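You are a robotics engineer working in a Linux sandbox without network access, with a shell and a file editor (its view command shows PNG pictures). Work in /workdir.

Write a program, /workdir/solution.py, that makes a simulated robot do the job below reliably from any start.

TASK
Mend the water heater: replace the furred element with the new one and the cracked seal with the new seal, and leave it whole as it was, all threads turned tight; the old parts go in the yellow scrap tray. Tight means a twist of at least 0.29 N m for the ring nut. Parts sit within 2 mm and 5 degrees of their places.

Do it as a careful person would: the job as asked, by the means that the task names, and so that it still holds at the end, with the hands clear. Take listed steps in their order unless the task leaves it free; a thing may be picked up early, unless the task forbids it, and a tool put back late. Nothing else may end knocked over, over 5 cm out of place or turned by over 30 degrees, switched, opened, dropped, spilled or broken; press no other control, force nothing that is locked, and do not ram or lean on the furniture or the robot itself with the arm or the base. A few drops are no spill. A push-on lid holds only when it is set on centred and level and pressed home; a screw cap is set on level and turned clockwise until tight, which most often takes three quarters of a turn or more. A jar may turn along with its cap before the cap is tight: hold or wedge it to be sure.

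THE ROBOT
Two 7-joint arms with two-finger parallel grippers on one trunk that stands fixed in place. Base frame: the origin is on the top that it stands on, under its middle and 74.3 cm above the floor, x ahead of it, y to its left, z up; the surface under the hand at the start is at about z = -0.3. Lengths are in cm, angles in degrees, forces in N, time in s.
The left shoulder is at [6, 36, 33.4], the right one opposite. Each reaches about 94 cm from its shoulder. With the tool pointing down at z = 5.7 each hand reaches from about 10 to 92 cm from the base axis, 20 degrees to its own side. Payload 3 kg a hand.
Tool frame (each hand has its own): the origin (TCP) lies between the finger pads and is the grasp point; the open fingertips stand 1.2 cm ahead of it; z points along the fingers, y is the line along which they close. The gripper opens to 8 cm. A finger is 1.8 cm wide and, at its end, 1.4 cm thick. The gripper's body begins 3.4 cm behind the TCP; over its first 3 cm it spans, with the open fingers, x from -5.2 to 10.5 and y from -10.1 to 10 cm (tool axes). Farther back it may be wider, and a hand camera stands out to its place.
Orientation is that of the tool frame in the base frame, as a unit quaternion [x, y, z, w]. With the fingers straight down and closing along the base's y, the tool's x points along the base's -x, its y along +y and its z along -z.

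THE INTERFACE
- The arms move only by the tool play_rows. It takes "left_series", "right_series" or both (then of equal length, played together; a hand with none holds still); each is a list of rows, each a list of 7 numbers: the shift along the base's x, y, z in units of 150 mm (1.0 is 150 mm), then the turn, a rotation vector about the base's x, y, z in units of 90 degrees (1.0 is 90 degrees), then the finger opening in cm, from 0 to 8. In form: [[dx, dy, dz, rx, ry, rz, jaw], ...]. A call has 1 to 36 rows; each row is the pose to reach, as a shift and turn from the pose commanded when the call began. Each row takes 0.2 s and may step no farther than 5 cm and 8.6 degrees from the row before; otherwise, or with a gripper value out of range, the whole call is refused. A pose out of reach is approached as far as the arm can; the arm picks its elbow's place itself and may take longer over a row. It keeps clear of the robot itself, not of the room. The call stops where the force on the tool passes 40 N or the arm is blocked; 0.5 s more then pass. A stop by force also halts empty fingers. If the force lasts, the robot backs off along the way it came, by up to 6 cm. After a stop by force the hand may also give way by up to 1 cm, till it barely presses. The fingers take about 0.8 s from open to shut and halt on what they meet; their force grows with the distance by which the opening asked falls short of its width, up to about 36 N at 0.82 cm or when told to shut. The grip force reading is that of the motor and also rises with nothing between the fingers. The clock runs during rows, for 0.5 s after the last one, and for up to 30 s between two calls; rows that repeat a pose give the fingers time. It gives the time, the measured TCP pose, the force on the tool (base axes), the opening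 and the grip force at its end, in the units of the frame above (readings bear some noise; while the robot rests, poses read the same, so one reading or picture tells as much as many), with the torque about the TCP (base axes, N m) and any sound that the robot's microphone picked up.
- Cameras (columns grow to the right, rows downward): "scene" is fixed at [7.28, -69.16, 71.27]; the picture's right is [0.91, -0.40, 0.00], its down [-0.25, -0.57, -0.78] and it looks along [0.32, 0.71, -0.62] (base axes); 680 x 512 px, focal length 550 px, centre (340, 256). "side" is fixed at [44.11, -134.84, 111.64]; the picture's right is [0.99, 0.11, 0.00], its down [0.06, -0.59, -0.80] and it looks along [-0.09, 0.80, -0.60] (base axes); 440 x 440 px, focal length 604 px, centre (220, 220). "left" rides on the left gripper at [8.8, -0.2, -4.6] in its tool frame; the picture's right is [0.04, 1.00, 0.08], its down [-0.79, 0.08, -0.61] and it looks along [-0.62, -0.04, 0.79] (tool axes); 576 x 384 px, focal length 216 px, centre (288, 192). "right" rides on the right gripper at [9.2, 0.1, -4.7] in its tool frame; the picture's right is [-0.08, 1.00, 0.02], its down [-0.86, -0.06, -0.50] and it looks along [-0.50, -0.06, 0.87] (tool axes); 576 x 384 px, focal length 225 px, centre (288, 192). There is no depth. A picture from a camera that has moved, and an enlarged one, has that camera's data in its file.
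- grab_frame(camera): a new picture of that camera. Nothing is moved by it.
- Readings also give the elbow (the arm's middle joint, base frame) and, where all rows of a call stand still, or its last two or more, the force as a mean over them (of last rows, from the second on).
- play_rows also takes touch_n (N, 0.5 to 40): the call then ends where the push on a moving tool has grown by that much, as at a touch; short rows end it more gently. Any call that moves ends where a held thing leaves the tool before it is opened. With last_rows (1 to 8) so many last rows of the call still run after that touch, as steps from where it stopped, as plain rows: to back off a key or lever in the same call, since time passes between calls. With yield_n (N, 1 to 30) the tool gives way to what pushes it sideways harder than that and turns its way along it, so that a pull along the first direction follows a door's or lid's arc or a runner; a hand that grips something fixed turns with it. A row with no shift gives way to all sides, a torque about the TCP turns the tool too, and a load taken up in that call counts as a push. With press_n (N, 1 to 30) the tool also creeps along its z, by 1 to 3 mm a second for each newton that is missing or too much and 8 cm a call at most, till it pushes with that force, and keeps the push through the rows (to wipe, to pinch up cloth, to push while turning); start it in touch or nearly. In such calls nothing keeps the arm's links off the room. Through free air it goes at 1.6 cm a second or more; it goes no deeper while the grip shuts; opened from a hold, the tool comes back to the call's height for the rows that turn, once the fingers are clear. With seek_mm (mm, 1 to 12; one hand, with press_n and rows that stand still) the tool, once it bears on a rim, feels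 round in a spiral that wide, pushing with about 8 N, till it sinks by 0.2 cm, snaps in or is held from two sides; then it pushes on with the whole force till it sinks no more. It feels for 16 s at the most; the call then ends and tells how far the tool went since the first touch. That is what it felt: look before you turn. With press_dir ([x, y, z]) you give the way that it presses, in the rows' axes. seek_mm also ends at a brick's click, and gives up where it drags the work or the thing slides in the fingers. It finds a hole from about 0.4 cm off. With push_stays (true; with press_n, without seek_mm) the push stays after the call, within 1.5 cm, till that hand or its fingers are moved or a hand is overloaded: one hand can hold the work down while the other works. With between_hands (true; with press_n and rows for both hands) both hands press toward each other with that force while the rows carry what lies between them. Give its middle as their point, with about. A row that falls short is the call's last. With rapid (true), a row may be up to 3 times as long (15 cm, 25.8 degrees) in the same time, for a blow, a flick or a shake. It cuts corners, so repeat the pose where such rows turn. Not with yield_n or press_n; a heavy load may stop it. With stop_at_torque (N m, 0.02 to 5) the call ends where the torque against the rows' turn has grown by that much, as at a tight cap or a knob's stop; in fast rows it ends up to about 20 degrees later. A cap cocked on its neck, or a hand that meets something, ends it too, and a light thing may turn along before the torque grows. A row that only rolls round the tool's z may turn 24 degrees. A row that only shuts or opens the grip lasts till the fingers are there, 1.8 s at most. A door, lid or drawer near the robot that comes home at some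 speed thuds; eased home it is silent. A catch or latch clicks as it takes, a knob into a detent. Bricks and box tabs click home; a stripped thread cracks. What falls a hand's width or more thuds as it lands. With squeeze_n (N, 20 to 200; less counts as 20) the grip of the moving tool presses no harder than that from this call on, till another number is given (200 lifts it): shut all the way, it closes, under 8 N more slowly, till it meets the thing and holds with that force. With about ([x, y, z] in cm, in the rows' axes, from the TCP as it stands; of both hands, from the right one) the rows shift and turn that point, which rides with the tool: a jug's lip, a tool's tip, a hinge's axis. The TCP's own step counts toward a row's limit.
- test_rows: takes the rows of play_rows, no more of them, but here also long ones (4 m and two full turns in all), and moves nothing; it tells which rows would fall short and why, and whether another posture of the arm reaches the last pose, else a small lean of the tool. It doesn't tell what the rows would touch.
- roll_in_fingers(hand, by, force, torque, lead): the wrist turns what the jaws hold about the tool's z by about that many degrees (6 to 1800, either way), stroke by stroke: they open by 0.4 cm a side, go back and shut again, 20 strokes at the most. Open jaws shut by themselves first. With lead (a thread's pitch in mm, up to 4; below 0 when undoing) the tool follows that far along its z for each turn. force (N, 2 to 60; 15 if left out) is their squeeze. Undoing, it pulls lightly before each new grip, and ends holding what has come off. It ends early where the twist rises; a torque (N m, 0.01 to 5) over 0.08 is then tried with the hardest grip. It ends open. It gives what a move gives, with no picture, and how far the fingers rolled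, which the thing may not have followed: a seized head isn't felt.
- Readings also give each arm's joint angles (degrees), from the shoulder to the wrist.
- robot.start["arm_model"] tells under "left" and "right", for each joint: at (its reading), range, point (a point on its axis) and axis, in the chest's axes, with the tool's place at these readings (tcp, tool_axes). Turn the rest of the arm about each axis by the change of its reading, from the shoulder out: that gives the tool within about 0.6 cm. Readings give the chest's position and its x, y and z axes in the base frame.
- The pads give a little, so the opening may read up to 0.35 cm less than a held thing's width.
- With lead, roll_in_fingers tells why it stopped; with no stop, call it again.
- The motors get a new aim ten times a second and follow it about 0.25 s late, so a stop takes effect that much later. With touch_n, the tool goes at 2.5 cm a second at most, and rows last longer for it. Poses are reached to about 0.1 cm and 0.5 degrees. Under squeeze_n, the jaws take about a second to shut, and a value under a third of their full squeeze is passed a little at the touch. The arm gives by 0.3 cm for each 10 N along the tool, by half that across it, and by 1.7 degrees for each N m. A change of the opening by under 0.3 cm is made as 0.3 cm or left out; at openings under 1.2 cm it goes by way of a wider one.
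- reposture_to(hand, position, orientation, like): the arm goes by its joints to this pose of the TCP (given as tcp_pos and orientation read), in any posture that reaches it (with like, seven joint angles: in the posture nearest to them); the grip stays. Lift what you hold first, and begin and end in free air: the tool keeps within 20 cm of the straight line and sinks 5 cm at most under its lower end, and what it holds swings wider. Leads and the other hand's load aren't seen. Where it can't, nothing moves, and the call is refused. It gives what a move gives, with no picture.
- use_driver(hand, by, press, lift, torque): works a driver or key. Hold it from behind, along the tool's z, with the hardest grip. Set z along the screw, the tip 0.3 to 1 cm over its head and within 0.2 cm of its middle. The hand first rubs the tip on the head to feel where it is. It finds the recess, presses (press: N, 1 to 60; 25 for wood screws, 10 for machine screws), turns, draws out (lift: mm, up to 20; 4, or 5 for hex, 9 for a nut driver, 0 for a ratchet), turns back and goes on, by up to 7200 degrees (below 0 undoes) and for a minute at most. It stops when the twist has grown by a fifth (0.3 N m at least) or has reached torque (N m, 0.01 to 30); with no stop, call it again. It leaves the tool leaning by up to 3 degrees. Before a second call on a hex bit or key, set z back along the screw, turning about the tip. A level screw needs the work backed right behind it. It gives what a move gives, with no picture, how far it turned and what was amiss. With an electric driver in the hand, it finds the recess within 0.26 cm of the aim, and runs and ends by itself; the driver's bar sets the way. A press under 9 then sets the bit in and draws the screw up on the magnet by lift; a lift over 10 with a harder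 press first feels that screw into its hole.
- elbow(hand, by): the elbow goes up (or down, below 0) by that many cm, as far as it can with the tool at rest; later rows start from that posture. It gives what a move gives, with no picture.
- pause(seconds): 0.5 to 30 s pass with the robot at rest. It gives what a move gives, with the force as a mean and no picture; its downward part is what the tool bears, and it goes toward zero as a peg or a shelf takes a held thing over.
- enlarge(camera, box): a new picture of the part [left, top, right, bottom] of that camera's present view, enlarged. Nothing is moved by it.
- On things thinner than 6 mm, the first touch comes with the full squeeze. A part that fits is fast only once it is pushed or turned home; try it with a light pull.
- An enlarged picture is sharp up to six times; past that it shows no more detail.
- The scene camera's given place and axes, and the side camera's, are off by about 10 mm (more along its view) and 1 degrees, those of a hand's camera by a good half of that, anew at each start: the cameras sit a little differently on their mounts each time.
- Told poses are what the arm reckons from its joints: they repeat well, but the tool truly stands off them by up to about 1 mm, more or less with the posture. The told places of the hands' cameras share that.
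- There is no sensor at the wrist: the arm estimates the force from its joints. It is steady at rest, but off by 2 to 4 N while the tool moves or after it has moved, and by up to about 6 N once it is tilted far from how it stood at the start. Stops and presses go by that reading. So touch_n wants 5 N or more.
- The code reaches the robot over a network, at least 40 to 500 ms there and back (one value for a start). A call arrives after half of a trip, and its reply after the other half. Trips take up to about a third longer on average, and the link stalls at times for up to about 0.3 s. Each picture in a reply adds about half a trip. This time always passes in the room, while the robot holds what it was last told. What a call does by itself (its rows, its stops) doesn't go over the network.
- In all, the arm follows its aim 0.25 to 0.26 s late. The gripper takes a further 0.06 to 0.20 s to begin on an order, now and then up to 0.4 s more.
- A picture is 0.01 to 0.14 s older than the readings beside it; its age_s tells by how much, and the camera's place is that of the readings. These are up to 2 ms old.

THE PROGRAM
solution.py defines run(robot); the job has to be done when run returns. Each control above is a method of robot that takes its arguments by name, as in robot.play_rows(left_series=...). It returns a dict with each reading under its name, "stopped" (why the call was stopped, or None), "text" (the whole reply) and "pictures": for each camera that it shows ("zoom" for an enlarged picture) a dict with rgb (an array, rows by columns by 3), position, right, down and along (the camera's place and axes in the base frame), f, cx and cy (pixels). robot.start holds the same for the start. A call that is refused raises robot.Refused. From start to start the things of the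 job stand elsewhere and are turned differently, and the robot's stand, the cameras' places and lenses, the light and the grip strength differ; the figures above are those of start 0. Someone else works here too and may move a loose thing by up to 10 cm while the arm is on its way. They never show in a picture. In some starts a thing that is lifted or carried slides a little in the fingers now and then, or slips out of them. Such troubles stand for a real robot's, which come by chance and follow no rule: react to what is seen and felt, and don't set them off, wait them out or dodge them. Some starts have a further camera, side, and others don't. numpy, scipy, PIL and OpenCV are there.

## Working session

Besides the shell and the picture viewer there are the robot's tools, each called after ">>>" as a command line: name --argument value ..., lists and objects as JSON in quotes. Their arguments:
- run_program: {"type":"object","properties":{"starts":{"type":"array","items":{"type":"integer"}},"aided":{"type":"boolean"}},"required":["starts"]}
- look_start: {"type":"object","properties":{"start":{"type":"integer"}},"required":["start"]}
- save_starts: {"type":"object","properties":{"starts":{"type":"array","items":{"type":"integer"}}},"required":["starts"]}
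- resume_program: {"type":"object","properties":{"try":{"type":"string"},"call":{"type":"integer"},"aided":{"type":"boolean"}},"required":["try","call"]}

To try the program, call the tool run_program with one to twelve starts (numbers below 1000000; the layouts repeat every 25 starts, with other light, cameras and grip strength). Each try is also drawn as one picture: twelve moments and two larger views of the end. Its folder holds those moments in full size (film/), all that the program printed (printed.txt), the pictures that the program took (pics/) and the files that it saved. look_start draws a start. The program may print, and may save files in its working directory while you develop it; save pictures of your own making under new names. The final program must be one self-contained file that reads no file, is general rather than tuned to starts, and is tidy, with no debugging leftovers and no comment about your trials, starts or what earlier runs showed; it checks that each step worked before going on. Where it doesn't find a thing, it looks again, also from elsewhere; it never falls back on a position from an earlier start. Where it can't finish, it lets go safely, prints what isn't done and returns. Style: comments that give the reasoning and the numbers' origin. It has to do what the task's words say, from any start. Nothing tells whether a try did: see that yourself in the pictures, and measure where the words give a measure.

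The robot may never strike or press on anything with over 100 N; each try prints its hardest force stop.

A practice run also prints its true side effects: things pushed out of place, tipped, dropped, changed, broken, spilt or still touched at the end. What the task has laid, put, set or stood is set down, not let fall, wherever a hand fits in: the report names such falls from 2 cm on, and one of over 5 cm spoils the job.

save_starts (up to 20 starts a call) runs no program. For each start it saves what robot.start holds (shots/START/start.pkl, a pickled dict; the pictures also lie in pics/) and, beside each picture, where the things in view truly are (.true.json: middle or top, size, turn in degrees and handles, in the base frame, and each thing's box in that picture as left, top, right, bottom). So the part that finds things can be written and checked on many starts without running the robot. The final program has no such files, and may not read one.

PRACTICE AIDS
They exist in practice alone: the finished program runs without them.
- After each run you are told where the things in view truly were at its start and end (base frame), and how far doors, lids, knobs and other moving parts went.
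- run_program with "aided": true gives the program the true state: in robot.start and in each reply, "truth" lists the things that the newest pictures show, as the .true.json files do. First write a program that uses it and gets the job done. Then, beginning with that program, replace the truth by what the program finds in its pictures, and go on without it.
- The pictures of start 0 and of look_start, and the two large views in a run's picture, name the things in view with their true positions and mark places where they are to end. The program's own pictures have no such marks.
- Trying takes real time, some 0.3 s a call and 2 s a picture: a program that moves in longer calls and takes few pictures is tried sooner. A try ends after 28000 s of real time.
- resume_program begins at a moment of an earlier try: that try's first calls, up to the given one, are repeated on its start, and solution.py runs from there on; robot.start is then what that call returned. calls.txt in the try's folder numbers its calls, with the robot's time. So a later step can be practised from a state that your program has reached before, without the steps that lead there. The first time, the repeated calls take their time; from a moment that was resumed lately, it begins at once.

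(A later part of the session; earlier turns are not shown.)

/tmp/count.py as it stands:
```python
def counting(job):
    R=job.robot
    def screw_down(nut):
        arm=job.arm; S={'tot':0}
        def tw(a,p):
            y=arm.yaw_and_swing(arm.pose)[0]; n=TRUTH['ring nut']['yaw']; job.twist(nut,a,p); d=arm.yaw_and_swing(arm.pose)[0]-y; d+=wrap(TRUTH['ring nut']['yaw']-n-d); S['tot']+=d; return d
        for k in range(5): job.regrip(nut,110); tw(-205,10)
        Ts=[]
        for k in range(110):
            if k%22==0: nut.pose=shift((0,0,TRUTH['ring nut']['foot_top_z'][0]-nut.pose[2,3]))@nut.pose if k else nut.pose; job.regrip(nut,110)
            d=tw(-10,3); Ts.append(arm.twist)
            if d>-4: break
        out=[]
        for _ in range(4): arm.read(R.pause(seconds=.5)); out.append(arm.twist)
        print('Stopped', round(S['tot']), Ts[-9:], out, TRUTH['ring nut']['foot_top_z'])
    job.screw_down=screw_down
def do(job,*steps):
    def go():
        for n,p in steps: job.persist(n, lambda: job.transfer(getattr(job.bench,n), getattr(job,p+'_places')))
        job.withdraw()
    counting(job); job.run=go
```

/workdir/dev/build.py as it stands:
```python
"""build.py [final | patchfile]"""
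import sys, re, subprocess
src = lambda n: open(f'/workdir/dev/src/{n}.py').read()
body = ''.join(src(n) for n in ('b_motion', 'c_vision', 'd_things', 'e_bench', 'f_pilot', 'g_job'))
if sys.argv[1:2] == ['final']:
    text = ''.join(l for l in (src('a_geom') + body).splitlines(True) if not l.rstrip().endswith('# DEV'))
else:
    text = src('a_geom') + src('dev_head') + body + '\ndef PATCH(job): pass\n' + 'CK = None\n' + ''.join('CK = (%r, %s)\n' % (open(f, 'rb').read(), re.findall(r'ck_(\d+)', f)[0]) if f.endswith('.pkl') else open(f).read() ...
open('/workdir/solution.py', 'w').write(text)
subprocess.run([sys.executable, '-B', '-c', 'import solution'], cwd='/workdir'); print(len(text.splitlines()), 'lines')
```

```bash
cd /workdir && sed -n '/lower True/,$p' $(ls -d runs/* | tail -1)/log.txt | cut -c1-420; echo "def PATCH(job): do(job,('old_element','heater'),('nut','heater'))" > /tmp/p1.py; python3 dev/build.py /tmp/count.py /tmp/p1.py runs/042_start0/ck_205.pkl
```

```text
[489 2]    lower True -0.15
[502 2] (-110.0, [11.0, 14.2], 90.0, [4.1, 16.1], [-0.21, -0.21, -0.2, -0.22])
[514 2] 0.35 the twist at the wrist rose to the torque asked for ['time: 514.0', 'fingers rolled: -2.0', 'strokes: 2', 'stopped: the twist at the wrist rose to the torque asked for']
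[522 2] (-112.0, [11.0, 14.2], 90.0, [4.1, 16.1], [-0.16, -0.13, -0.17, -0.17])
[534 2] 0.35 the twist at the wrist rose to the torque asked for ['time: 533.6', 'fingers rolled: -2.0', 'strokes: 2', 'stopped: the twist at the wrist rose to the torque asked for']
[541 2] (-110.0, [11.0, 14.2], 90.0, [4.1, 16.1], [-0.2, -0.21, -0.21, -0.23])
[552 2] 0.6 the twist at the wrist rose to the torque asked for ['time: 552.5', 'fingers rolled: -2.0', 'strokes: 2', 'stopped: the twist at the wrist rose to the torque asked for']
[560 2] (-111.0, [11.0, 14.2], 90.0, [4.1, 16.1], [-0.11, -0.07, -0.08, -0.05])
[572 2] 1 the twist at the wrist rose to the torque asked for ['time: 572.0', 'fingers rolled: -7.0', 'strokes: 2', 'stopped: the twist at the wrist rose to the torque asked for']
[579 2] (-112.0, [11.0, 14.2], 90.0, [4.1, 16.1], [-0.08, -0.09, -0.08, -0.11])
[591 2] 1.5 the twist at the wrist rose to the torque asked for ['time: 591.4', 'fingers rolled: -6.0', 'strokes: 2', 'stopped: the twist at the wrist rose to the torque asked for']
[598 2] (-111.0, [11.0, 14.2], 90.0, [4.1, 16.1], [-0.14, -0.14, -0.15, -0.14])
[611 2] 1.5 the twist at the wrist rose to the torque asked for ['time: 610.7', 'fingers rolled: -15.0', 'strokes: 2', 'stopped: the twist at the wrist rose to the torque asked for']
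[618 2] (-110.0, [11.0, 14.2], 90.0, [4.1, 16.1], [-0.13, -0.16, -0.16, -0.16])
[634 2] slip (130.0, [10.9, 14.1], 90.0, [4.1, 16.1], [-0.01, 0.0, -0.02, -0.01])
[653 2] slip (10.0, [10.8, 14.0], 90.0, [4.1, 16.1], [-0.07, -0.07, -0.06, -0.05])
[672 2] slip (-110.0, [10.7, 13.9], 90.0, [4.1, 16.1], [-0.05, -0.05, -0.04, -0.05])
[692 2] slip (130.0, [10.6, 13.8], 90.0, [4.1, 16.1], [-0.06, -0.05, -0.06, -0.05])
[711 2] slip (10.0, [10.5, 13.7], 90.0, [4.1, 16.1], [-0.18, -0.02, -0.18, -0.05])
[715 2]   saw#6 ring nut  [34.08  2.59 10.39] lean 0.5 yaw -0.8 s 1.011 [0.96] ERR [-0.03 -0.01 -0.12] tilt 0 dyaw 79.2
[715 2]   seat ring nut [-0.05 -0.    0.39] lean 0.5 twist -0.0
Trying again to nut: the ring nut does not sit right.
[721 2] == nut call 362
[728 2]   survey 1 []
[736 3]   go left [34.1  2.6 13.5] [-166.0, array([-0.,  0.,  0.])] cost 0.8 (0, 0)
[738 3]   saw#8 ring nut  [34.1   2.63 10.38] lean 0.3 yaw -0.8 s 1.011 [0.98] ERR [-0.01  0.03 -0.14] tilt 0 dyaw 79.2
[740 3]   saw#9 ring nut  [34.13  2.64 10.43] lean 0.6 yaw -0.8 s 1.011 [0.98 0.98] ERR [ 0.01  0.03 -0.09] tilt 0 dyaw 79.2
[752 3]       l [34.11, 2.61, 13.74] F [-0.8, 0.3, 0.0] T -0.35 gap 5.83 36.1 [ 14   3  35 150  -4  28  68] [8] the force on the tool   
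[770 3]       l [34.1, 2.61, 13.98] F [0.2, 0.8, -0.2] T -0.25 gap 5.69 36.5 [ 17   3  33 150  -3  28  67] [8] the force on the tool   
[788 3]       l [34.1, 2.63, 14.91] F [0.2, 0.5, -1.1] T -0.25 gap 5.83 35.9 [ 19   1  30 150  -2  30  66] [8]   
[792 3]       l [34.06, 2.57, 22.99] F [-0.1, 1.2, -0.3] T -0.14 gap 5.83 35.9 [ 21 -12  29 147   8  44  60] [25]   
[792 3]   saw#10 ring nut  [34.12  2.55 19.85] lean 0.1 yaw -0.7 s 1.011 [0.92] ERR [ 0.02  0.05 -0.07] tilt 0 dyaw -40.7
[792 3]    in hand [-0.04  0.01  0.02] [-0.   0.1  0. ]
[796 3]   go left [34.1  2.7 14.3] [-85.0, array([-0., -0., -0.])] cost 0.1 None
[798 3]   saw#11 ring nut  [34.22  2.55 20.23] lean 0.3 yaw -101.1 s 1.011 [0.98] ERR [ 0.03 -0.05 -0.09] tilt 0 dyaw -41.1
[798 3]    in hand [-0.02  0.03 -0.04] [ 0.1 -0.  -0. ]
[799 3]   saw#12 ring nut  [34.08  2.62 17.94] lean 0.2 yaw -100.5 s 1.011 [0.95] ERR [-0.02 -0.07 -0.07] tilt 0 dyaw -41.5
[799 3]    in hand [ 0.03 -0.04 -0.01] [ 0.1 -0.1 -0. ]
[805 3]       l [34.19, 2.67, 14.87] F [0.7, 0.1, 0.6] T -0.02 gap 5.83 35.8 [ 31   1  19 150   0  30 -35] [6.0]   
[805 3]    lower False 0.06
[808 3]       l [34.14, 2.63, 14.06] F [-0.8, 0.5, 0.2] T 0.08 gap 5.83 35.6 [ 31   2  19 150  -1  28 -34] [6.0] the force on the tool   
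[808 3]    lower True -0.15
[818 3] (-150.0, [11.0, 14.2], 90.0, [4.1, 16.1], [-0.15, -0.14, -0.16, -0.16])
[831 3] 0.35 the twist at the wrist rose to the torque asked for ['time: 830.6', 'fingers rolled: -2.0', 'strokes: 2', 'stopped: the twist at the wrist rose to the torque asked for']
[838 3] (-152.0, [11.0, 14.2], 90.0, [4.1, 16.1], [-0.12, -0.09, -0.09, -0.11])
[851 3] 0.35 the twist at the wrist rose to the torque asked for ['time: 850.6', 'fingers rolled: -8.0', 'strokes: 2', 'stopped: the twist at the wrist rose to the torque asked for']
[858 3] (-151.0, [11.0, 14.2], 90.0, [4.1, 16.1], [-0.18, -0.17, -0.19, -0.17])
[870 3] 0.6 the twist at the wrist rose to the torque asked for ['time: 870.2', 'fingers rolled: -2.0', 'strokes: 2', 'stopped: the twist at the wrist rose to the torque asked for']
[877 3] (-152.0, [11.0, 14.2], 90.0, [4.1, 16.1], [-0.11, -0.11, -0.11, -0.1])
[890 3] 1 the twist at the wrist rose to the torque asked for ['time: 890.5', 'fingers rolled: -10.0', 'strokes: 2', 'stopped: the twist at the wrist rose to the torque asked for']
[898 3] (-153.0, [11.0, 14.2], 90.0, [4.1, 16.1], [-0.19, -0.2, -0.2, -0.2])
[963 3] 1.5 None ['time: 963.0', 'fingers rolled: -980.0', 'strokes: 6']
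[970 3] (52.0, [11.0, 14.2], 91.0, [4.1, 16.1], [-0.2, -0.19, -0.19, -0.2])
[1033 3] 1.5 None ['time: 1032.7', 'fingers rolled: -900.0', 'strokes: 6']
[1041 3] (-126.0, [11.0, 14.2], 91.0, [4.1, 16.1], [-0.1, -0.09, -0.09, -0.09])
[1058 3] slip (114.0, [10.9, 14.1], 91.0, [4.1, 16.1], [-0.22, -0.22, -0.23, -0.22])
[1080 3] slip (-6.0, [10.8, 14.0], 91.0, [4.1, 16.1], [-0.04, -0.05, -0.07, -0.06])
[1101 3] slip (-126.0, [10.7, 13.9], 91.0, [4.1, 16.1], [-0.08, -0.08, -0.07, -0.07])
[1124 3] slip (114.0, [10.6, 13.8], 91.0, [4.1, 16.1], [0.01, 0.0, 0.02, 0.03])
[1145 3] slip (-6.0, [10.5, 13.7], 91.0, [4.1, 16.1], [-0.12, -0.11, -0.12, -0.1])
[1149 3]   saw#13 ring nut  [34.1   2.62 10.46] lean 0.3 yaw -0.8 s 1.011 [0.99] ERR [-0.01  0.02 -0.06] tilt 0 dyaw -84.8
[1149 3]   seat ring nut [-0.03  0.03  0.46] lean 0.3 twist -0.0
Trying again to nut: the ring nut does not sit right.
[1156 3] == nut call 511
[1162 4]   survey 1 []
[1170 4]   go left [34.1  2.6 13.6] [-166.0, array([-0.,  0.,  0.])] cost 0.8 (0, 0)
[1173 4]   saw#15 ring nut  [34.11  2.58 10.45] lean 0.5 yaw -0.8 s 1.011 [0.98] ERR [-0.   -0.01 -0.07] tilt 0 dyaw -84.8
[1174 4]   saw#16 ring nut  [34.13  2.59 10.47] lean 0.7 yaw -0.8 s 1.011 [0.97 0.96] ERR [ 0.01  0.   -0.05] tilt 0 dyaw -84.8
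[1187 4]       l [34.2, 2.62, 13.82] F [0.4, -0.1, -0.7] T -0.28 gap 5.76 35.6 [ 32   3  18 150  -2  28  67] [8] the force on the tool   
[1204 4]       l [34.11, 2.61, 13.96] F [-0.1, 2.0, -0.3] T -0.23 gap 5.87 35.9 [ 30   2  19 150  -2  28  66] [8] the force on the tool   
[1224 4]       l [34.12, 2.63, 14.99] F [0.3, 1.7, -0.4] T 0.04 gap 5.8 35.6 [ 28   1  22 150   0  30  65] [8]   
[1228 4]       l [34.09, 2.6, 23.06] F [0.2, 0.8, -0.8] T -0.07 gap 5.8 36.3 [ 29 -11  21 147   6  44  60] [25]   
[1228 4]   saw#17 ring nut  [34.13  2.59 19.94] lean 0.1 yaw -0.8 s 1.011 [0.92] ERR [ 0.03 -0.   -0.08] tilt 0 dyaw -24.8
[1228 4]    in hand [-0.04  0.02 -0.05] [ 0.   0.1 -0. ]
[1233 5]   go left [34.1  2.6 14.2] [-85.0, array([ 0.,  0., -0.])] cost 0.2 None
[1234 5]   saw#18 ring nut  [34.11  2.58 20.2 ] lean 0.1 yaw -100.9 s 1.011 [0.98] ERR [ 0.01 -0.02 -0.02] tilt 0 dyaw -24.9
[1234 5]    in hand [ 0.    0.02 -0.06] [ 0.  -0.1  0. ]
[1235 5]   saw#19 ring nut  [34.11  2.56 17.93] lean 0.4 yaw -100.8 s 1.011 [0.97] ERR [ 0.01 -0.03 -0.09] tilt 1 dyaw -24.8
[1235 5]    in hand [-0.   -0.03  0.02] [0.1 0.  0. ]
[1242 5]       l [34.16, 2.61, 14.8] F [0.3, 0.9, 0.1] T -0.1 gap 5.8 35.8 [ 37   1  13 149  -1  30 -34] [6.0]   
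[1242 5]    lower False 0.0
[1244 5]       l [34.11, 2.65, 14.05] F [-0.1, 0.0, 0.6] T -0.04 gap 5.8 35.9 [ 37   2  13 150  -1  29 -34] [6.0] the force on the tool   
[1244 5]    lower True -0.15
[1254 5] (-167.0, [11.0, 14.2], 91.0, [4.1, 16.1], [-0.06, -0.06, -0.06, -0.04])
[1266 5] 0.35 the twist at the wrist rose to the torque asked for ['time: 1266.5', 'fingers rolled: -2.0', 'strokes: 2', 'stopped: the twist at the wrist rose to the torque asked for']
[1274 5] (-167.0, [11.0, 14.2], 91.0, [4.1, 16.1], [-0.08, -0.1, -0.08, -0.08])
[1286 5] 0.35 the twist at the wrist rose to the torque asked for ['time: 1285.8', 'fingers rolled: -3.0', 'strokes: 2', 'stopped: the twist at the wrist rose to the torque asked for']
[1293 5] (-167.0, [11.0, 14.2], 91.0, [4.1, 16.1], [-0.09, -0.09, -0.07, -0.08])
[1306 5] 0.6 the twist at the wrist rose to the torque asked for ['time: 1305.6', 'fingers rolled: -19.0', 'strokes: 2', 'stopped: the twist at the wrist rose to the torque asked for']
[1313 5] (-166.0, [11.0, 14.2], 91.0, [4.1, 16.1], [-0.09, -0.09, -0.1, -0.1])
[1327 5] 1 the twist at the wrist rose to the torque asked for ['time: 1326.7', 'fingers rolled: -30.0', 'strokes: 2', 'stopped: the twist at the wrist rose to the torque asked for']
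[1334 5] (-167.0, [11.0, 14.2], 91.0, [4.1, 16.1], [-0.23, -0.24, -0.22, -0.22])
[1399 5] 1.5 None ['time: 1398.6', 'fingers rolled: -970.0', 'strokes: 6']
[1406 5] (27.0, [11.0, 14.2], 91.0, [4.1, 16.1], [0.02, 0.03, 0.02, 0.03])
[1469 5] 1.5 None ['time: 1468.6', 'fingers rolled: -900.0', 'strokes: 6']
[1476 5] (-150.0, [11.0, 14.2], 91.0, [4.1, 16.1], [-0.15, -0.14, -0.14, -0.13])
[1494 5] slip (90.0, [11.0, 14.1], 91.0, [4.1, 16.1], [0.04, 0.03, 0.01, 0.01])
[1513 5] slip (-29.0, [10.8, 14.0], 91.0, [4.1, 16.1], [0.05, 0.02, 0.04, 0.02])
[1534 5] slip (-149.0, [10.7, 13.9], 91.0, [4.1, 16.1], [0.12, 0.11, 0.12, 0.11])
[1554 5] slip (92.0, [10.6, 13.8], 91.0, [4.1, 16.1], [-0.16, -0.16, -0.16, -0.17])
[1574 5] slip (-28.0, [10.5, 13.7], 91.0, [4.1, 16.1], [-0.08, -0.11, -0.1, -0.13])
[1578 5]   saw#20 ring nut  [34.13  2.62 10.51] lean 0.7 yaw -0.8 s 1.011 [0.97] ERR [ 0.02  0.03 -0.01] tilt 0 dyaw -62.8
[1578 5]   seat ring nut [-0.    0.03  0.5 ] lean 0.7 twist -0.0
Trying again to nut: the ring nut does not sit right.
[1584 5] == nut call 660
[1591 5]   survey 1 []
[1599 6]   go left [34.1  2.6 13.6] [-166.0, array([-0.,  1.,  0.])] cost 0.9 (0, 0)
[1601 6]   saw#22 ring nut  [34.09  2.59 10.41] lean 0.4 yaw -0.8 s 1.011 [0.99] ERR [-0.02 -0.   -0.11] tilt 0 dyaw -62.8
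[1603 6]   saw#23 ring nut  [34.11  2.6  10.45] lean 0.6 yaw -0.8 s 1.011 [0.99 0.96] ERR [-0.    0.   -0.07] tilt 0 dyaw -62.8
[1616 6]       l [34.09, 2.62, 13.69] F [-1.1, 1.6, -0.8] T -0.25 gap 5.83 35.8 [ 33   3  17 150  -2  27  67] [8] the force on the tool   
[1633 6]       l [34.16, 2.62, 13.92] F [-1.0, 0.6, 0.0] T -0.12 gap 5.83 36.0 [ 30   2  20 150  -2  28  66] [8] the force on the tool   
[1652 6]       l [34.1, 2.61, 14.99] F [-0.5, 1.4, 0.0] T -0.23 gap 5.72 35.8 [ 28   1  22 150  -1  30  66] [8]   
[1656 6]       l [34.07, 2.57, 23.0] F [-0.4, 0.8, 0.0] T -0.24 gap 5.72 36.2 [ 29 -11  21 147   5  44  61] [25]   
[1656 6]   saw#24 ring nut  [34.1   2.61 19.87] lean 0.2 yaw -0.8 s 1.011 [0.89] ERR [ 0.    0.01 -0.05] tilt 0 dyaw -2.8
[1656 6]    in hand [-0.02  0.05 -0.06] [ 0.1  0.1 -0. ]
[1660 6]   go left [34.1  2.6 14.2] [-85.0, array([-0., -0.,  0.])] cost 0.1 None
[1662 6]   saw#25 ring nut  [34.13  2.59 20.24] lean 0.2 yaw -100.6 s 1.011 [0.97] ERR [ 0.04 -0.01 -0.08] tilt 0 dyaw -2.6
[1662 6]    in hand [-0.   -0.04 -0.01] [-0.  0.  0.]
[1663 6]   saw#26 ring nut  [34.05  2.61 17.86] lean 0.3 yaw -101.0 s 1.011 [0.96] ERR [ 0.05 -0.09 -0.05] tilt 0 dyaw -3.0
[1663 6]    in hand [-0.01 -0.01 -0.03] [ 0.  0. -0.]
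[1669 6]       l [34.1, 2.63, 14.83] F [-0.2, 0.1, 0.5] T -0.05 gap 5.72 35.8 [ 38   1  12 150   0  29 -35] [6.0]   
[1669 6]    lower False 0.03
[1671 6]       l [34.12, 2.62, 14.09] F [0.2, 0.9, 1.1] T -0.18 gap 5.69 35.3 [ 38   2  12 150   0  28 -35] [6.0] the force on the tool   
[1671 6]    lower True -0.11
[1682 6] (171.0, [11.0, 14.2], 91.0, [4.1, 16.1], [-0.14, -0.13, -0.14, -0.13])
[1694 6] 0.35 the twist at the wrist rose to the torque asked for ['time: 1694.5', 'fingers rolled: -9.0', 'strokes: 2', 'stopped: the twist at the wrist rose to the torque asked for']
[1702 6] (173.0, [11.0, 14.2], 91.0, [4.1, 16.1], [-0.22, -0.24, -0.23, -0.23])
[1714 6] 0.35 the twist at the wrist rose to the torque asked for ['time: 1713.8', 'fingers rolled: -2.0', 'strokes: 2', 'stopped: the twist at the wrist rose to the torque asked for']
[1721 6] (170.0, [11.0, 14.2], 91.0, [4.1, 16.1], [-0.13, -0.11, -0.15, -0.16])
[1734 6] 0.6 the twist at the wrist rose to the torque asked for ['time: 1733.9', 'fingers rolled: -8.0', 'strokes: 2', 'stopped: the twist at the wrist rose to the torque asked for']
[1741 6] (173.0, [11.0, 14.2], 91.0, [4.1, 16.1], [0.04, 0.03, 0.03, 0.04])
[1755 6] 1 the twist at the wrist rose to the torque asked for ['time: 1754.8', 'fingers rolled: -29.0', 'strokes: 2', 'stopped: the twist at the wrist rose to the torque asked for']
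[1762 6] (171.0, [11.0, 14.2], 91.0, [4.1, 16.1], [-0.12, -0.13, -0.11, -0.13])
[1826 6] 1.5 None ['time: 1825.7', 'fingers rolled: -960.0', 'strokes: 6']
[1833 6] (-4.0, [11.0, 14.2], 91.0, [4.1, 16.1], [-0.33, -0.33, -0.33, -0.33])
[1894 7] 1.5 None ['time: 1894.3', 'fingers rolled: -900.0', 'strokes: 6']
[1902 7] (178.0, [11.0, 14.2], 91.0, [4.1, 16.1], [-0.03, -0.03, -0.03, -0.02])
[1922 7] slip (58.0, [10.9, 14.1], 91.0, [4.1, 16.1], [-0.03, -0.04, -0.06, -0.04])
[1944 7] slip (-62.0, [10.8, 14.0], 91.0, [4.1, 16.1], [-0.32, -0.31, -0.3, -0.3])
[1965 7] slip (178.0, [10.7, 13.9], 91.0, [4.1, 16.1], [-0.3, -0.31, -0.29, -0.31])
[1986 7] slip (58.0, [10.6, 13.8], 91.0, [4.1, 16.1], [-0.19, -0.19, -0.19, -0.19])
[2008 7] slip (-62.0, [10.5, 13.7], 91.0, [4.1, 16.1], [-0.22, -0.22, -0.22, -0.25])
[2013 7]   saw#27 ring nut  [34.12  2.62 10.46] lean 0.5 yaw -0.8 s 1.011 [0.97] ERR [ 0.    0.02 -0.05] tilt 0 dyaw -28.8
[2013 7]   seat ring nut [-0.01  0.03  0.46] lean 0.5 twist -0.0
Trying again to nut: the ring nut does not sit right.
[2019 7] == nut call 809
[2026 7]   survey 1 []
[2034 8]   go left [34.1  2.6 13.6] [-166.0, array([-0.,  0.,  0.])] cost 0.8 (0, 0)
[2036 8]   saw#29 ring nut  [34.08  2.58 10.38] lean 0.5 yaw -0.8 s 1.011 [0.99] ERR [-0.03 -0.01 -0.13] tilt 0 dyaw -28.8
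[2038 8]   saw#30 ring nut  [34.11  2.58 10.42] lean 0.7 yaw -0.8 s 1.011 [0.98 0.96] ERR [-0.01 -0.01 -0.1 ] tilt 0 dyaw -28.8
[2051 8]       l [34.16, 2.61, 13.82] F [-0.2, -0.2, 0.3] T -0.21 gap 5.83 35.6 [ 32   3  18 150  -2  28  66] [8] the force on the tool   
[2068 8]       l [34.14, 2.65, 13.94] F [-0.5, 0.5, -1.0] T -0.26 gap 5.87 35.7 [ 30   2  20 149  -2  28  66] [8] the force on the tool   
[2087 8]       l [34.1, 2.65, 14.89] F [0.4, 0.9, -0.1] T -0.18 gap 5.72 36.1 [ 28   1  21 150  -1  30  66] [8]   
[2091 8]       l [34.08, 2.62, 22.99] F [0.3, 0.7, -0.2] T -0.3 gap 5.72 35.9 [ 29 -11  21 147   5  44  61] [25]   
[2091 8]   saw#31 ring nut  [34.1   2.62 19.84] lean 0.2 yaw -0.8 s 1.011 [0.94] ERR [ 0.1   0.02 -0.07] tilt 0 dyaw 31.2
< truncated lines 156-168 >
... 16.1], [-0.25, -0.26, -0.25, -0.26])
[2149 8] 0.35 the twist at the wrist rose to the torque asked for ['time: 2148.6', 'fingers rolled: -2.0', 'strokes: 2', 'stopped: the twist at the wrist rose to the torque asked for']
[2156 8] (138.0, [11.0, 14.2], 91.0, [4.1, 16.1], [-0.17, -0.17, -0.19, -0.19])
[2168 8] 0.6 the twist at the wrist rose to the torque asked for ['time: 2168.3', 'fingers rolled: -8.0', 'strokes: 2', 'stopped: the twist at the wrist rose to the torque asked for']
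[2176 8] (135.0, [11.0, 14.2], 91.0, [4.1, 16.1], [-0.02, -0.03, -0.02, -0.02])
[2214 8] 1 the twist at the wrist rose to the torque asked for ['time: 2214.1', 'fingers rolled: -261.0', 'strokes: 5', 'stopped: the twist at the wrist rose to the torque asked for']
[2221 8] (138.0, [11.0, 14.2], 91.0, [4.1, 16.1], [-0.2, -0.2, -0.21, -0.2])
[2285 8] 1.5 None ['time: 2285.3', 'fingers rolled: -960.0', 'strokes: 6']
[2292 8] (-82.0, [11.0, 14.2], 92.0, [4.1, 16.1], [-0.14, -0.15, -0.15, -0.16])
[2355 8] 1.5 None ['time: 2354.8', 'fingers rolled: -900.0', 'strokes: 6']
[2362 8] (101.0, [11.0, 14.2], 92.0, [4.1, 16.1], [-0.08, -0.07, -0.06, -0.08])
[2382 8] slip (-20.0, [10.9, 14.1], 92.0, [4.1, 16.1], [-0.2, -0.21, -0.21, -0.22])
[2401 8] slip (-140.0, [10.8, 14.0], 92.0, [4.1, 16.1], [-0.08, -0.09, -0.09, -0.06])
[2420 8] slip (100.0, [10.7, 13.9], 92.0, [4.1, 16.1], [-0.03, -0.01, -0.03, -0.01])
[2441 8] slip (-20.0, [10.6, 13.8], 92.0, [4.1, 16.1], [-0.26, -0.26, -0.26, -0.24])
[2462 8] slip (-140.0, [10.5, 13.7], 92.0, [4.1, 16.1], [-0.24, -0.24, -0.23, -0.24])
[2466 8]   saw#34 ring nut  [34.09  2.57 10.4 ] lean 0.5 yaw -0.8 s 1.011 [0.95] ERR [-0.02 -0.02 -0.12] tilt 0 dyaw 49.2
[2466 8]   seat ring nut [-0.04 -0.01  0.39] lean 0.5 twist -0.0
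Trying again to nut: the ring nut does not sit right.
[2472 8] == nut call 958
[2479 8]   survey 1 []
[2487 9]   go left [34.1  2.6 13.5] [-166.0, array([-0.,  0., -0.])] cost 0.8 (0, 0)
[2489 9]   saw#36 ring nut  [34.08  2.63 10.37] lean 0.4 yaw -0.8 s 1.011 [1.] ERR [-0.03  0.03 -0.15] tilt 0 dyaw 49.2
[2491 9]   saw#37 ring nut  [34.08  2.63 10.38] lean 0.4 yaw -0.8 s 1.011 [0.99 0.98] ERR [-0.02  0.03 -0.14] tilt 0 dyaw 49.2
[2504 9]       l [34.09, 2.62, 13.7] F [-1.1, 1.9, -0.3] T -0.02 gap 5.83 36.2 [ 32   3  17 150  -1  27  66] [8] the force on the tool   
[2521 9]       l [34.09, 2.59, 13.83] F [-1.6, 1.8, -0.5] T -0.09 gap 5.69 35.2 [ 31   3  19 150  -2  28  67] [8] the force on the tool   
[2540 9]       l [34.12, 2.65, 14.82] F [0.1, 1.3, -0.3] T -0.36 gap 5.83 36.2 [ 29   1  21 150   0  30  65] [8]   
[2544 9]       l [34.1, 2.66, 22.88] F [-0.6, 1.4, 0.6] T -0.05 gap 5.83 35.5 [ 30 -11  20 147   6  43  61] [25]   
[2544 9]   saw#38 ring nut  [34.16  2.68 19.79] lean 0.1 yaw -0.8 s 1.011 [0.91] ERR [ 0.07  0.08 -0.13] tilt 0 dyaw -71.8
[2544 9]    in hand [-0.08  0.06  0.01] [-0.   0.1 -0. ]
[2548 9]   go left [34.1  2.7 14.2] [-85.0, array([0., 0., 0.])] cost 0.3 None
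[2549 9]   saw#39 ring nut  [34.08  2.65 20.15] lean 0.1 yaw -100.9 s 1.011 [0.99] ERR [-0.03 -0.04 -0.07] tilt 0 dyaw -71.9
[2549 9]    in hand [ 0.   -0.03 -0.03] [ 0. -0.  0.]
[2550 9]   saw#40 ring nut  [34.1   2.56 17.91] lean 0.2 yaw -100.9 s 1.011 [0.97] ERR [ 0.01 -0.04 -0.11] tilt 0 dyaw -71.9
[2550 9]    in hand [-0.02  0.   -0.  ] [ 0.   0.1 -0. ]
[2557 9]       l [34.15, 2.63, 14.7] F [-0.4, 0.3, 0.7] T -0.2 gap 5.83 35.8 [ 38   1  12 150   0  29 -34] [6.0]   
[2557 9]    lower False -0.07
[2559 9]       l [34.13, 2.69, 14.06] F [-0.4, 1.2, 1.6] T 0.01 gap 5.83 35.3 [ 38   2  12 150  -1  28 -34] [6.0] the force on the tool   
[2559 9]    lower True -0.11
[2570 9] (60.0, [11.0, 14.2], 92.0, [4.1, 16.1], [-0.05, -0.07, -0.08, -0.07])
[2582 9] 0.35 the twist at the wrist rose to the torque asked for ['time: 2581.8', 'fingers rolled: -2.0', 'strokes: 2', 'stopped: the twist at the wrist rose to the torque asked for']
[2589 9] (59.0, [11.0, 14.2], 92.0, [4.1, 16.1], [-0.27, -0.28, -0.26, -0.25])
[2601 9] 0.35 the twist at the wrist rose to the torque asked for ['time: 2601.2', 'fingers rolled: -9.0', 'strokes: 2', 'stopped: the twist at the wrist rose to the torque asked for']
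[2608 9] (60.0, [11.0, 14.2], 92.0, [4.1, 16.1], [-0.28, -0.3, -0.31, -0.32])
[2620 9] 0.6 the twist at the wrist rose to the torque asked for ['time: 2620.2', 'fingers rolled: -2.0', 'strokes: 2', 'stopped: the twist at the wrist rose to the torque asked for']
[2627 9] (60.0, [11.0, 14.2], 92.0, [4.1, 16.1], [-0.08, -0.09, -0.11, -0.11])
[2640 9] 1 the twist at the wrist rose to the torque asked for ['time: 2640.5', 'fingers rolled: -10.0', 'strokes: 2', 'stopped: the twist at the wrist rose to the torque asked for']
[2648 9] (58.0, [11.0, 14.2], 92.0, [4.1, 16.1], [-0.31, -0.32, -0.31, -0.34])
[2668 9] 1.5 the grip shut on nothing ['time: 2668.3', 'fingers rolled: -62.0', 'strokes: 2', 'stopped: the grip shut on nothing']
[2675 9] (62.0, [11.0, 14.2], 92.0, [4.1, 16.1], [-0.07, -0.07, -0.07, -0.07])
[2677 9] 1.5 the jaws are shut, and hold nothing ['time: 2677.2', 'fingers rolled: 0.0', 'strokes: 0', 'stopped: the jaws are shut, and hold nothing']
[2684 9] (62.0, [11.0, 14.2], 92.0, [4.1, 16.1], [-0.08, -0.07, -0.07, -0.08])
[2703 10] slip (-131.0, [10.8, 14.0], 92.0, [4.1, 16.1], [-0.1, -0.08, -0.08, -0.1])
[2724 10] slip (109.0, [10.7, 13.9], 92.0, [4.1, 16.1], [-0.37, -0.36, -0.34, -0.36])
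[2744 10] slip (-12.0, [10.6, 13.8], 92.0, [4.1, 16.1], [-0.23, -0.23, -0.23, -0.23])
[2765 10] slip (-132.0, [10.5, 13.7], 92.0, [4.1, 16.1], [-0.02, -0.01, -0.02, 0.0])
[2787 10] slip (108.0, [10.4, 13.6], 92.0, [4.1, 16.1], [-0.31, -0.33, -0.33, -0.32])
[2792 10]   saw#41 ring nut  [34.08  2.6  10.32] lean 0.3 yaw -0.8 s 1.011 [0.97] ERR [-0.03  0.   -0.1 ] tilt 0 dyaw -18.8
[2792 10]   seat ring nut [-0.05  0.01  0.31] lean 0.3 twist -0.0
Trying again to nut: the ring nut does not sit right.
[2798 10] == nut call 1107
[2805 10]   survey 1 []
[2812 10]   go left [34.1  2.6 13.4] [-166.0, array([-0.,  0.,  0.])] cost 0.8 (0, 0)
[2815 10]   saw#43 ring nut  [34.1   2.62 10.34] lean 0.5 yaw -0.8 s 1.011 [0.99] ERR [-0.01  0.02 -0.08] tilt 0 dyaw -18.8
[2816 10]   saw#44 ring nut  [34.12  2.61 10.35] lean 0.6 yaw -0.8 s 1.011 [0.99 0.96] ERR [ 0.    0.02 -0.07] tilt 0 dyaw -18.8
[2829 10]       l [34.12, 2.62, 13.68] F [-0.3, 1.3, -0.7] T -0.3 gap 5.72 35.7 [ 36   3  14 150  -2  28  66] [8] the force on the tool   
[2847 11]       l [34.12, 2.63, 13.83] F [-0.9, 1.9, 1.0] T -0.15 gap 5.83 35.7 [ 33   2  17 150  -2  28  66] [8] the force on the tool   
[2864 11]       l [34.16, 2.63, 14.0] F [-0.5, 0.7, -0.4] T -0.13 gap 5.83 36.0 [ 31   2  19 150  -2  28  66] [8] the force on the tool   
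[2883 11]       l [34.05, 2.66, 14.99] F [-0.4, 0.5, 0.3] T -0.26 gap 5.69 35.2 [ 29   0  21 150  -1  30  66] [8]   
[2887 11]       l [34.08, 2.66, 23.07] F [-0.3, 1.0, 0.2] T -0.3 gap 5.69 35.4 [ 30 -11  20 147   5  43  61] [25]   
[2887 11]   saw#45 ring nut  [34.16  2.67 19.96] lean 0.7 yaw -0.8 s 1.011 [0.9] ERR [ 0.08  0.08 -0.05] tilt 1 dyaw -1.8
[2887 11]    in hand [-0.03  0.07  0.  ] [ 0.2  0.7 -0. ]
[2891 11]   go left [34.1  2.7 14.2] [-85.0, array([-0., -1., -0.])] cost 0.2 None
[2892 11]   saw#46 ring nut  [34.14  2.62 20.12] lean 0.4 yaw -100.6 s 1.011 [0.99] ERR [ 0.05 -0.09 -0.1 ] tilt 0 dyaw -1.6
[2892 11]    in hand [-0.01 -0.   -0.  ] [ 0.1  0.1 -0. ]
[2894 11]   saw#47 ring nut  [34.1   2.6  17.88] lean 0.3 yaw -100.6 s 1.011 [0.98] ERR [ 0.   -0.09 -0.03] tilt 0 dyaw -1.6
[2894 11]    in hand [-0.01 -0.04 -0.03] [ 0.  -0.1 -0. ]
[2900 11]       l [34.12, 2.71, 14.79] F [0.6, 2.1, 0.4] T -0.18 gap 5.69 35.8 [ 39   1  11 150   0  28 -36] [6.0]   
[2900 11]    lower False 0.01
[2902 11]       l [34.12, 2.7, 14.06] F [0.5, 0.7, 0.8] T -0.06 gap 5.69 35.3 [ 38   2  11 150   0  27 -36] [6.0] the force on the tool   
[2902 11]    lower True -0.12
[2913 11] (171.0, [11.0, 14.2], 92.0, [4.1, 16.1], [-0.2, -0.21, -0.21, -0.22])
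[2925 11] 0.35 the twist at the wrist rose to the torque asked for ['time: 2924.8', 'fingers rolled: -2.0', 'strokes: 2', 'stopped: the twist at the wrist rose to the torque asked for']
[2932 11] (172.0, [11.0, 14.2], 92.0, [4.1, 16.1], [-0.27, -0.28, -0.27, -0.26])
[2944 11] 0.35 the twist at the wrist rose to the torque asked for ['time: 2944.0', 'fingers rolled: -2.0', 'strokes: 2', 'stopped: the twist at the wrist rose to the torque asked for']
[2951 11] (172.0, [11.0, 14.2], 92.0, [4.1, 16.1], [-0.22, -0.21, -0.23, -0.24])
[2963 11] 0.6 the twist at the wrist rose to the torque asked for ['time: 2963.2', 'fingers rolled: -2.0', 'strokes: 2', 'stopped: the twist at the wrist rose to the torque asked for']
[2970 11] (171.0, [11.0, 14.2], 92.0, [4.1, 16.1], [-0.11, -0.11, -0.1, -0.15])
[2982 11] 1 the twist at the wrist rose to the torque asked for ['time: 2982.5', 'fingers rolled: -7.0', 'strokes: 2', 'stopped: the twist at the wrist rose to the torque asked for']
[2990 11] (170.0, [11.0, 14.2], 92.0, [4.1, 16.1], [-0.19, -0.17, -0.18, -0.19])
[3003 11] 1.5 the twist at the wrist rose to the torque asked for ['time: 3003.2', 'fingers rolled: -24.0', 'strokes: 2', 'stopped: the twist at the wrist rose to the torque asked for']
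[3011 11] (172.0, [11.0, 14.2], 92.0, [4.1, 16.1], [-0.38, -0.36, -0.38, -0.37])
[3040 11] 1.5 the grip shut on nothing ['time: 3040.2', 'fingers rolled: -91.0', 'strokes: 3', 'stopped: the grip shut on nothing']
[3047 11] (-175.0, [11.0, 14.2], 92.0, [4.1, 16.1], [-0.3, -0.3, -0.29, -0.29])
[3065 11] slip (-5.0, [10.8, 14.0], 92.0, [4.1, 16.1], [-0.11, -0.13, -0.12, -0.11])
[3085 11] slip (-125.0, [10.7, 13.9], 92.0, [4.1, 16.1], [0.0, -0.02, -0.03, -0.07])
[3105 11] slip (115.0, [10.6, 13.8], 92.0, [4.1, 16.1], [-0.21, -0.24, -0.23, -0.22])
[3125 11] slip (-5.0, [10.5, 13.7], 92.0, [4.1, 16.1], [-0.1, -0.11, -0.1, -0.11])
[3145 11] slip (-125.0, [10.4, 13.6], 92.0, [4.1, 16.1], [-0.14, -0.13, -0.15, -0.13])
[3149 11]   saw#48 ring nut  [34.13  2.62 10.36] lean 0.4 yaw -0.8 s 1.011 [0.99] ERR [ 0.02  0.02 -0.06] tilt 0 dyaw 34.2
[3149 11]   seat ring nut [0.   0.03 0.35] lean 0.4 twist -0.0
Trying again to nut: the ring nut does not sit right.
[3156 11] == nut call 1263
[3162 11]   survey 1 []
[3170 12]   go left [34.1  2.6 13.5] [-166.0, array([-0.,  0.,  0.])] cost 0.8 (0, 0)
[3172 12]   saw#50 ring nut  [34.07  2.57 10.31] lean 0.5 yaw -0.8 s 1.011 [0.99] ERR [-0.04 -0.02 -0.11] tilt 0 dyaw 34.2
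[3174 12]   saw#51 ring nut  [34.09  2.59 10.33] lean 0.6 yaw -0.8 s 1.011 [0.98 0.95] ERR [-0.02 -0.   -0.09] tilt 0 dyaw 34.2
[3187 12]       l [34.13, 2.63, 13.58] F [-0.2, 1.3, 0.2] T -0.01 gap 5.76 35.6 [ 36   3  14 150  -1  27  66] [8] the force on the tool   
[3204 12]       l [34.18, 2.63, 13.83] F [0.5, 0.0, -0.7] T -0.23 gap 5.87 35.9 [ 32   3  17 150  -2  28  67] [8] the force on the tool   
[3222 12]       l [34.13, 2.61, 13.98] F [-1.6, 0.5, 1.0] T -0.13 gap 5.76 36.1 [ 30   2  20 149  -2  29  66] [8] the force on the tool   
[3240 12]       l [34.15, 2.66, 15.0] F [-0.4, 1.1, 0.7] T -0.24 gap 5.8 35.7 [ 28   1  22 150   0  30  65] [8]   
[3244 12]       l [34.12, 2.64, 23.09] F [-0.8, 1.5, 0.4] T -0.39 gap 5.8 36.3 [ 29 -11  21 147   6  43  60] [25]   
[3244 12]   saw#52 ring nut  [34.18  2.67 19.96] lean 0.4 yaw -0.8 s 1.011 [0.91] ERR [ 0.09  0.07 -0.06] tilt 0 dyaw 54.2
[3244 12]    in hand [-0.11  0.07  0.  ] [-0.1  0.4 -0. ]
[3249 12]   go left [34.1  2.7 14.3] [-85.0, array([ 1., -0., -0.])] cost 0.3 None
[3250 12]   saw#53 ring nut  [34.11  2.57 20.21] lean 0.1 yaw -100.9 s 1.011 [0.99] ERR [ 0.01 -0.03 -0.01] tilt 0 dyaw 54.1
[3250 12]    in hand [-0.01 -0.03 -0.01] [ 0.  -0.2  0. ]
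[3251 12]   saw#54 ring nut  [34.08  2.65 17.84] lean 0.1 yaw -100.9 s 1.011 [0.98] ERR [-0.02 -0.05 -0.08] tilt 0 dyaw 54.1
[3251 12]    in hand [0.02 0.02 0.03] [ 0.1  0.2 -0. ]
[3257 12]       l [34.17, 2.66, 14.87] F [-0.4, 1.1, 0.4] T -0.08 gap 5.8 36.2 [ 38   1  12 150   1  30 -35] [6.0]   
[3257 12]    lower False 0.0
[3260 12]       l [34.14, 2.66, 14.12] F [-0.6, -0.5, 1.6] T -0.07 gap 5.76 36.1 [ 38   2  12 150   0  28 -35] [6.0] the force on the tool   
[3260 12]    lower True -0.15
[3270 12] (-65.0, [11.0, 14.2], 92.0, [4.1, 16.1], [-0.21, -0.22, -0.21, -0.21])
[3282 12] 0.35 the twist at the wrist rose to the torque asked for ['time: 3282.2', 'fingers rolled: -2.0', 'strokes: 2', 'stopped: the twist at the wrist rose to the torque asked for']
[3289 12] (-66.0, [11.0, 14.2], 92.0, [4.1, 16.1], [-0.21, -0.17, -0.18, -0.17])
[3301 12] 0.35 the twist at the wrist rose to the torque asked for ['time: 3301.2', 'fingers rolled: -2.0', 'strokes: 2', 'stopped: the twist at the wrist rose to the torque asked for']
[3308 12] (-65.0, [11.0, 14.2], 92.0, [4.1, 16.1], [-0.23, -0.23, -0.24, -0.24])
[3320 12] 0.6 the twist at the wrist rose to the torque asked for ['time: 3320.3', 'fingers rolled: -2.0', 'strokes: 2', 'stopped: the twist at the wrist rose to the torque asked for']
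[3328 12] (-66.0, [11.0, 14.2], 92.0, [4.1, 16.1], [-0.19, -0.2, -0.2, -0.21])
[3340 12] 1 the twist at the wrist rose to the torque asked for ['time: 3339.8', 'fingers rolled: -11.0', 'strokes: 2', 'stopped: the twist at the wrist rose to the torque asked for']
[3347 12] (-66.0, [11.0, 14.2], 92.0, [4.1, 16.1], [0.07, 0.07, 0.06, 0.03])
[3413 13] 1.5 None ['time: 3412.7', 'fingers rolled: -990.0', 'strokes: 7']
[3420 13] (118.0, [11.0, 14.2], 92.0, [4.1, 16.1], [-0.22, -0.2, -0.23, -0.21])
[3482 13] 1.5 None ['time: 3482.3', 'fingers rolled: -900.0', 'strokes: 6']
[3490 13] (-60.0, [11.0, 14.2], 92.0, [4.1, 16.1], [-0.3, -0.3, -0.3, -0.29])
[3509 13] slip (-180.0, [11.0, 14.1], 92.0, [4.1, 16.1], [-0.26, -0.26, -0.24, -0.28])
[3531 13] slip (60.0, [10.8, 14.0], 92.0, [4.1, 16.1], [-0.05, -0.08, -0.06, -0.07])
[3551 13] slip (-59.0, [10.7, 13.9], 92.0, [4.1, 16.1], [-0.18, -0.17, -0.17, -0.17])
[3571 13] slip (-179.0, [10.6, 13.8], 92.0, [4.1, 16.1], [-0.25, -0.26, -0.27, -0.26])
[3593 13] slip (62.0, [10.5, 13.7], 92.0, [4.1, 16.1], [-0.3, -0.31, -0.29, -0.31])
[3597 13]   saw#55 ring nut  [34.14  2.6  10.47] lean 0.7 yaw -0.8 s 1.011 [0.98] ERR [ 0.02  0.   -0.04] tilt 0 dyaw 27.2
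[3597 13]   seat ring nut [0.   0.01 0.47] lean 0.7 twist -0.0
Trying again to nut: the ring nut does not sit right.
CRASH Traceback (most recent call last):
  File "solution.py", line 1570, in run
    try: job = Job(Spy(robot)); CK and RESTORE(job, *CK); PATCH(job); job.run()
                                                                      ~~~~~~~^^
  File "solution.py", line 1547, in go
    for n,p in steps: job.persist(n, lambda: job.transfer(getattr(job.bench,n), getattr(job,p+'_places')))
                      ~~~~~~~~~~~^^^^^^^^^^^^^^^^^^^^^^^^^^^^^^^^^^^^^^^^^^^^^^^^^^^^^^^^^^^^^^^^^^^^^^^^^
  File "solution.py", line 1251, in persist
    raise GiveUp(f'no attempt to {name} worked')
<run_path>.GiveUp: no attempt to nut worked

[3604 13] end
1560 lines
```

>>> resume_program --try "042_start0" --call 205 --aided true

```text
start 0: the program ran to its end; ended at 618 s after 115 calls; force stops 0; side effects: none; picture: runs/050_start0/film.png
truly, at the start (base frame, cm): new seal middle [21.3, -27.7, 0.1], turned -154.0 degrees; new element middle [24.3, -16.7, 5.7], turned 133.0 degrees; ring nut middle [34.1, 2.6, 11.6], turned -91.0 degrees; furred element middle [34.1, 2.6, 10.1], turned -91.0 degrees; yellow scrap tray top [28.9, 22.1, 0.1], turned -80.0 degrees; leaflet middle [57.1, 29.4, 13.2], turned -84.0 degrees; element stand middle [44.1, -21.7, 4.2], turned -4.0 degrees
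truly, at the end (base frame, cm): new seal middle [34.2, 2.6, 11.6], turned -55.0 degrees; new element middle [24.3, -16.7, 5.7], turned 133.0 degrees; ring nut middle [34.1, 2.6, 11.6], turned -100.0 degrees; furred element middle [34.1, 2.6, 10.1], turned -90.0 degrees; cracked seal middle [31.2, 24.5, 0.5], turned 40.0 degrees; yellow scrap tray top [28.9, 22.1, 0.1], turned -80.0 degrees; yellow scrap tray middle [28.9, 22.1, 1.1], turned -80.0 degrees; element stand middle [44.1, -21.7, 4.2], turned -4.0 degrees; leaflet middle [57.1, 29.4, 13.2], turned -84.0 degrees
Stopped -1210 [0.04, 0.02, 0.03, -0.01, 0.09, 0.25, 0.4, 0.82, 0.45] [0.28, 0.24, 0.25, 0.24] [10.0, 13.1]
[618 3] end
```

```bash
cd /workdir && ls && ls dev dev/src && wc -l dev/src/* && ls runs | tail -20
```

```text
dev
pics
runs
shots
solution.py
start0
dev:
base.py
build.py
cal.pkl
cal.py
collect.py
data.py
dims.py
ed.py
lab.py
lab2.py
mont.py
src
stub.sh

dev/src:
a_geom.py
b_motion.py
c_vision.py
d_things.py
dev_head.py
dev_tail.py
e_bench.py
f_pilot.py
g_job.py
stub_job.py
stub_known.py
   127 dev/src/a_geom.py
   198 dev/src/b_motion.py
   266 dev/src/c_vision.py
    61 dev/src/d_things.py
    46 dev/src/dev_head.py
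     9 dev/src/dev_tail.py
   249 dev/src/e_bench.py
   249 dev/src/f_pilot.py
   329 dev/src/g_job.py
   222 dev/src/stub_job.py
     1 dev/src/stub_known.py
  1757 total
032_start104
033_start104
034_start104
035_start104
036_start104
037_start104
038_start104
039_start104
040_start104
041_start104
042_start0
042_start102
043_start0
044_start0
045_start0
046_start0
047_start0
048_start0
049_start0
050_start0
```

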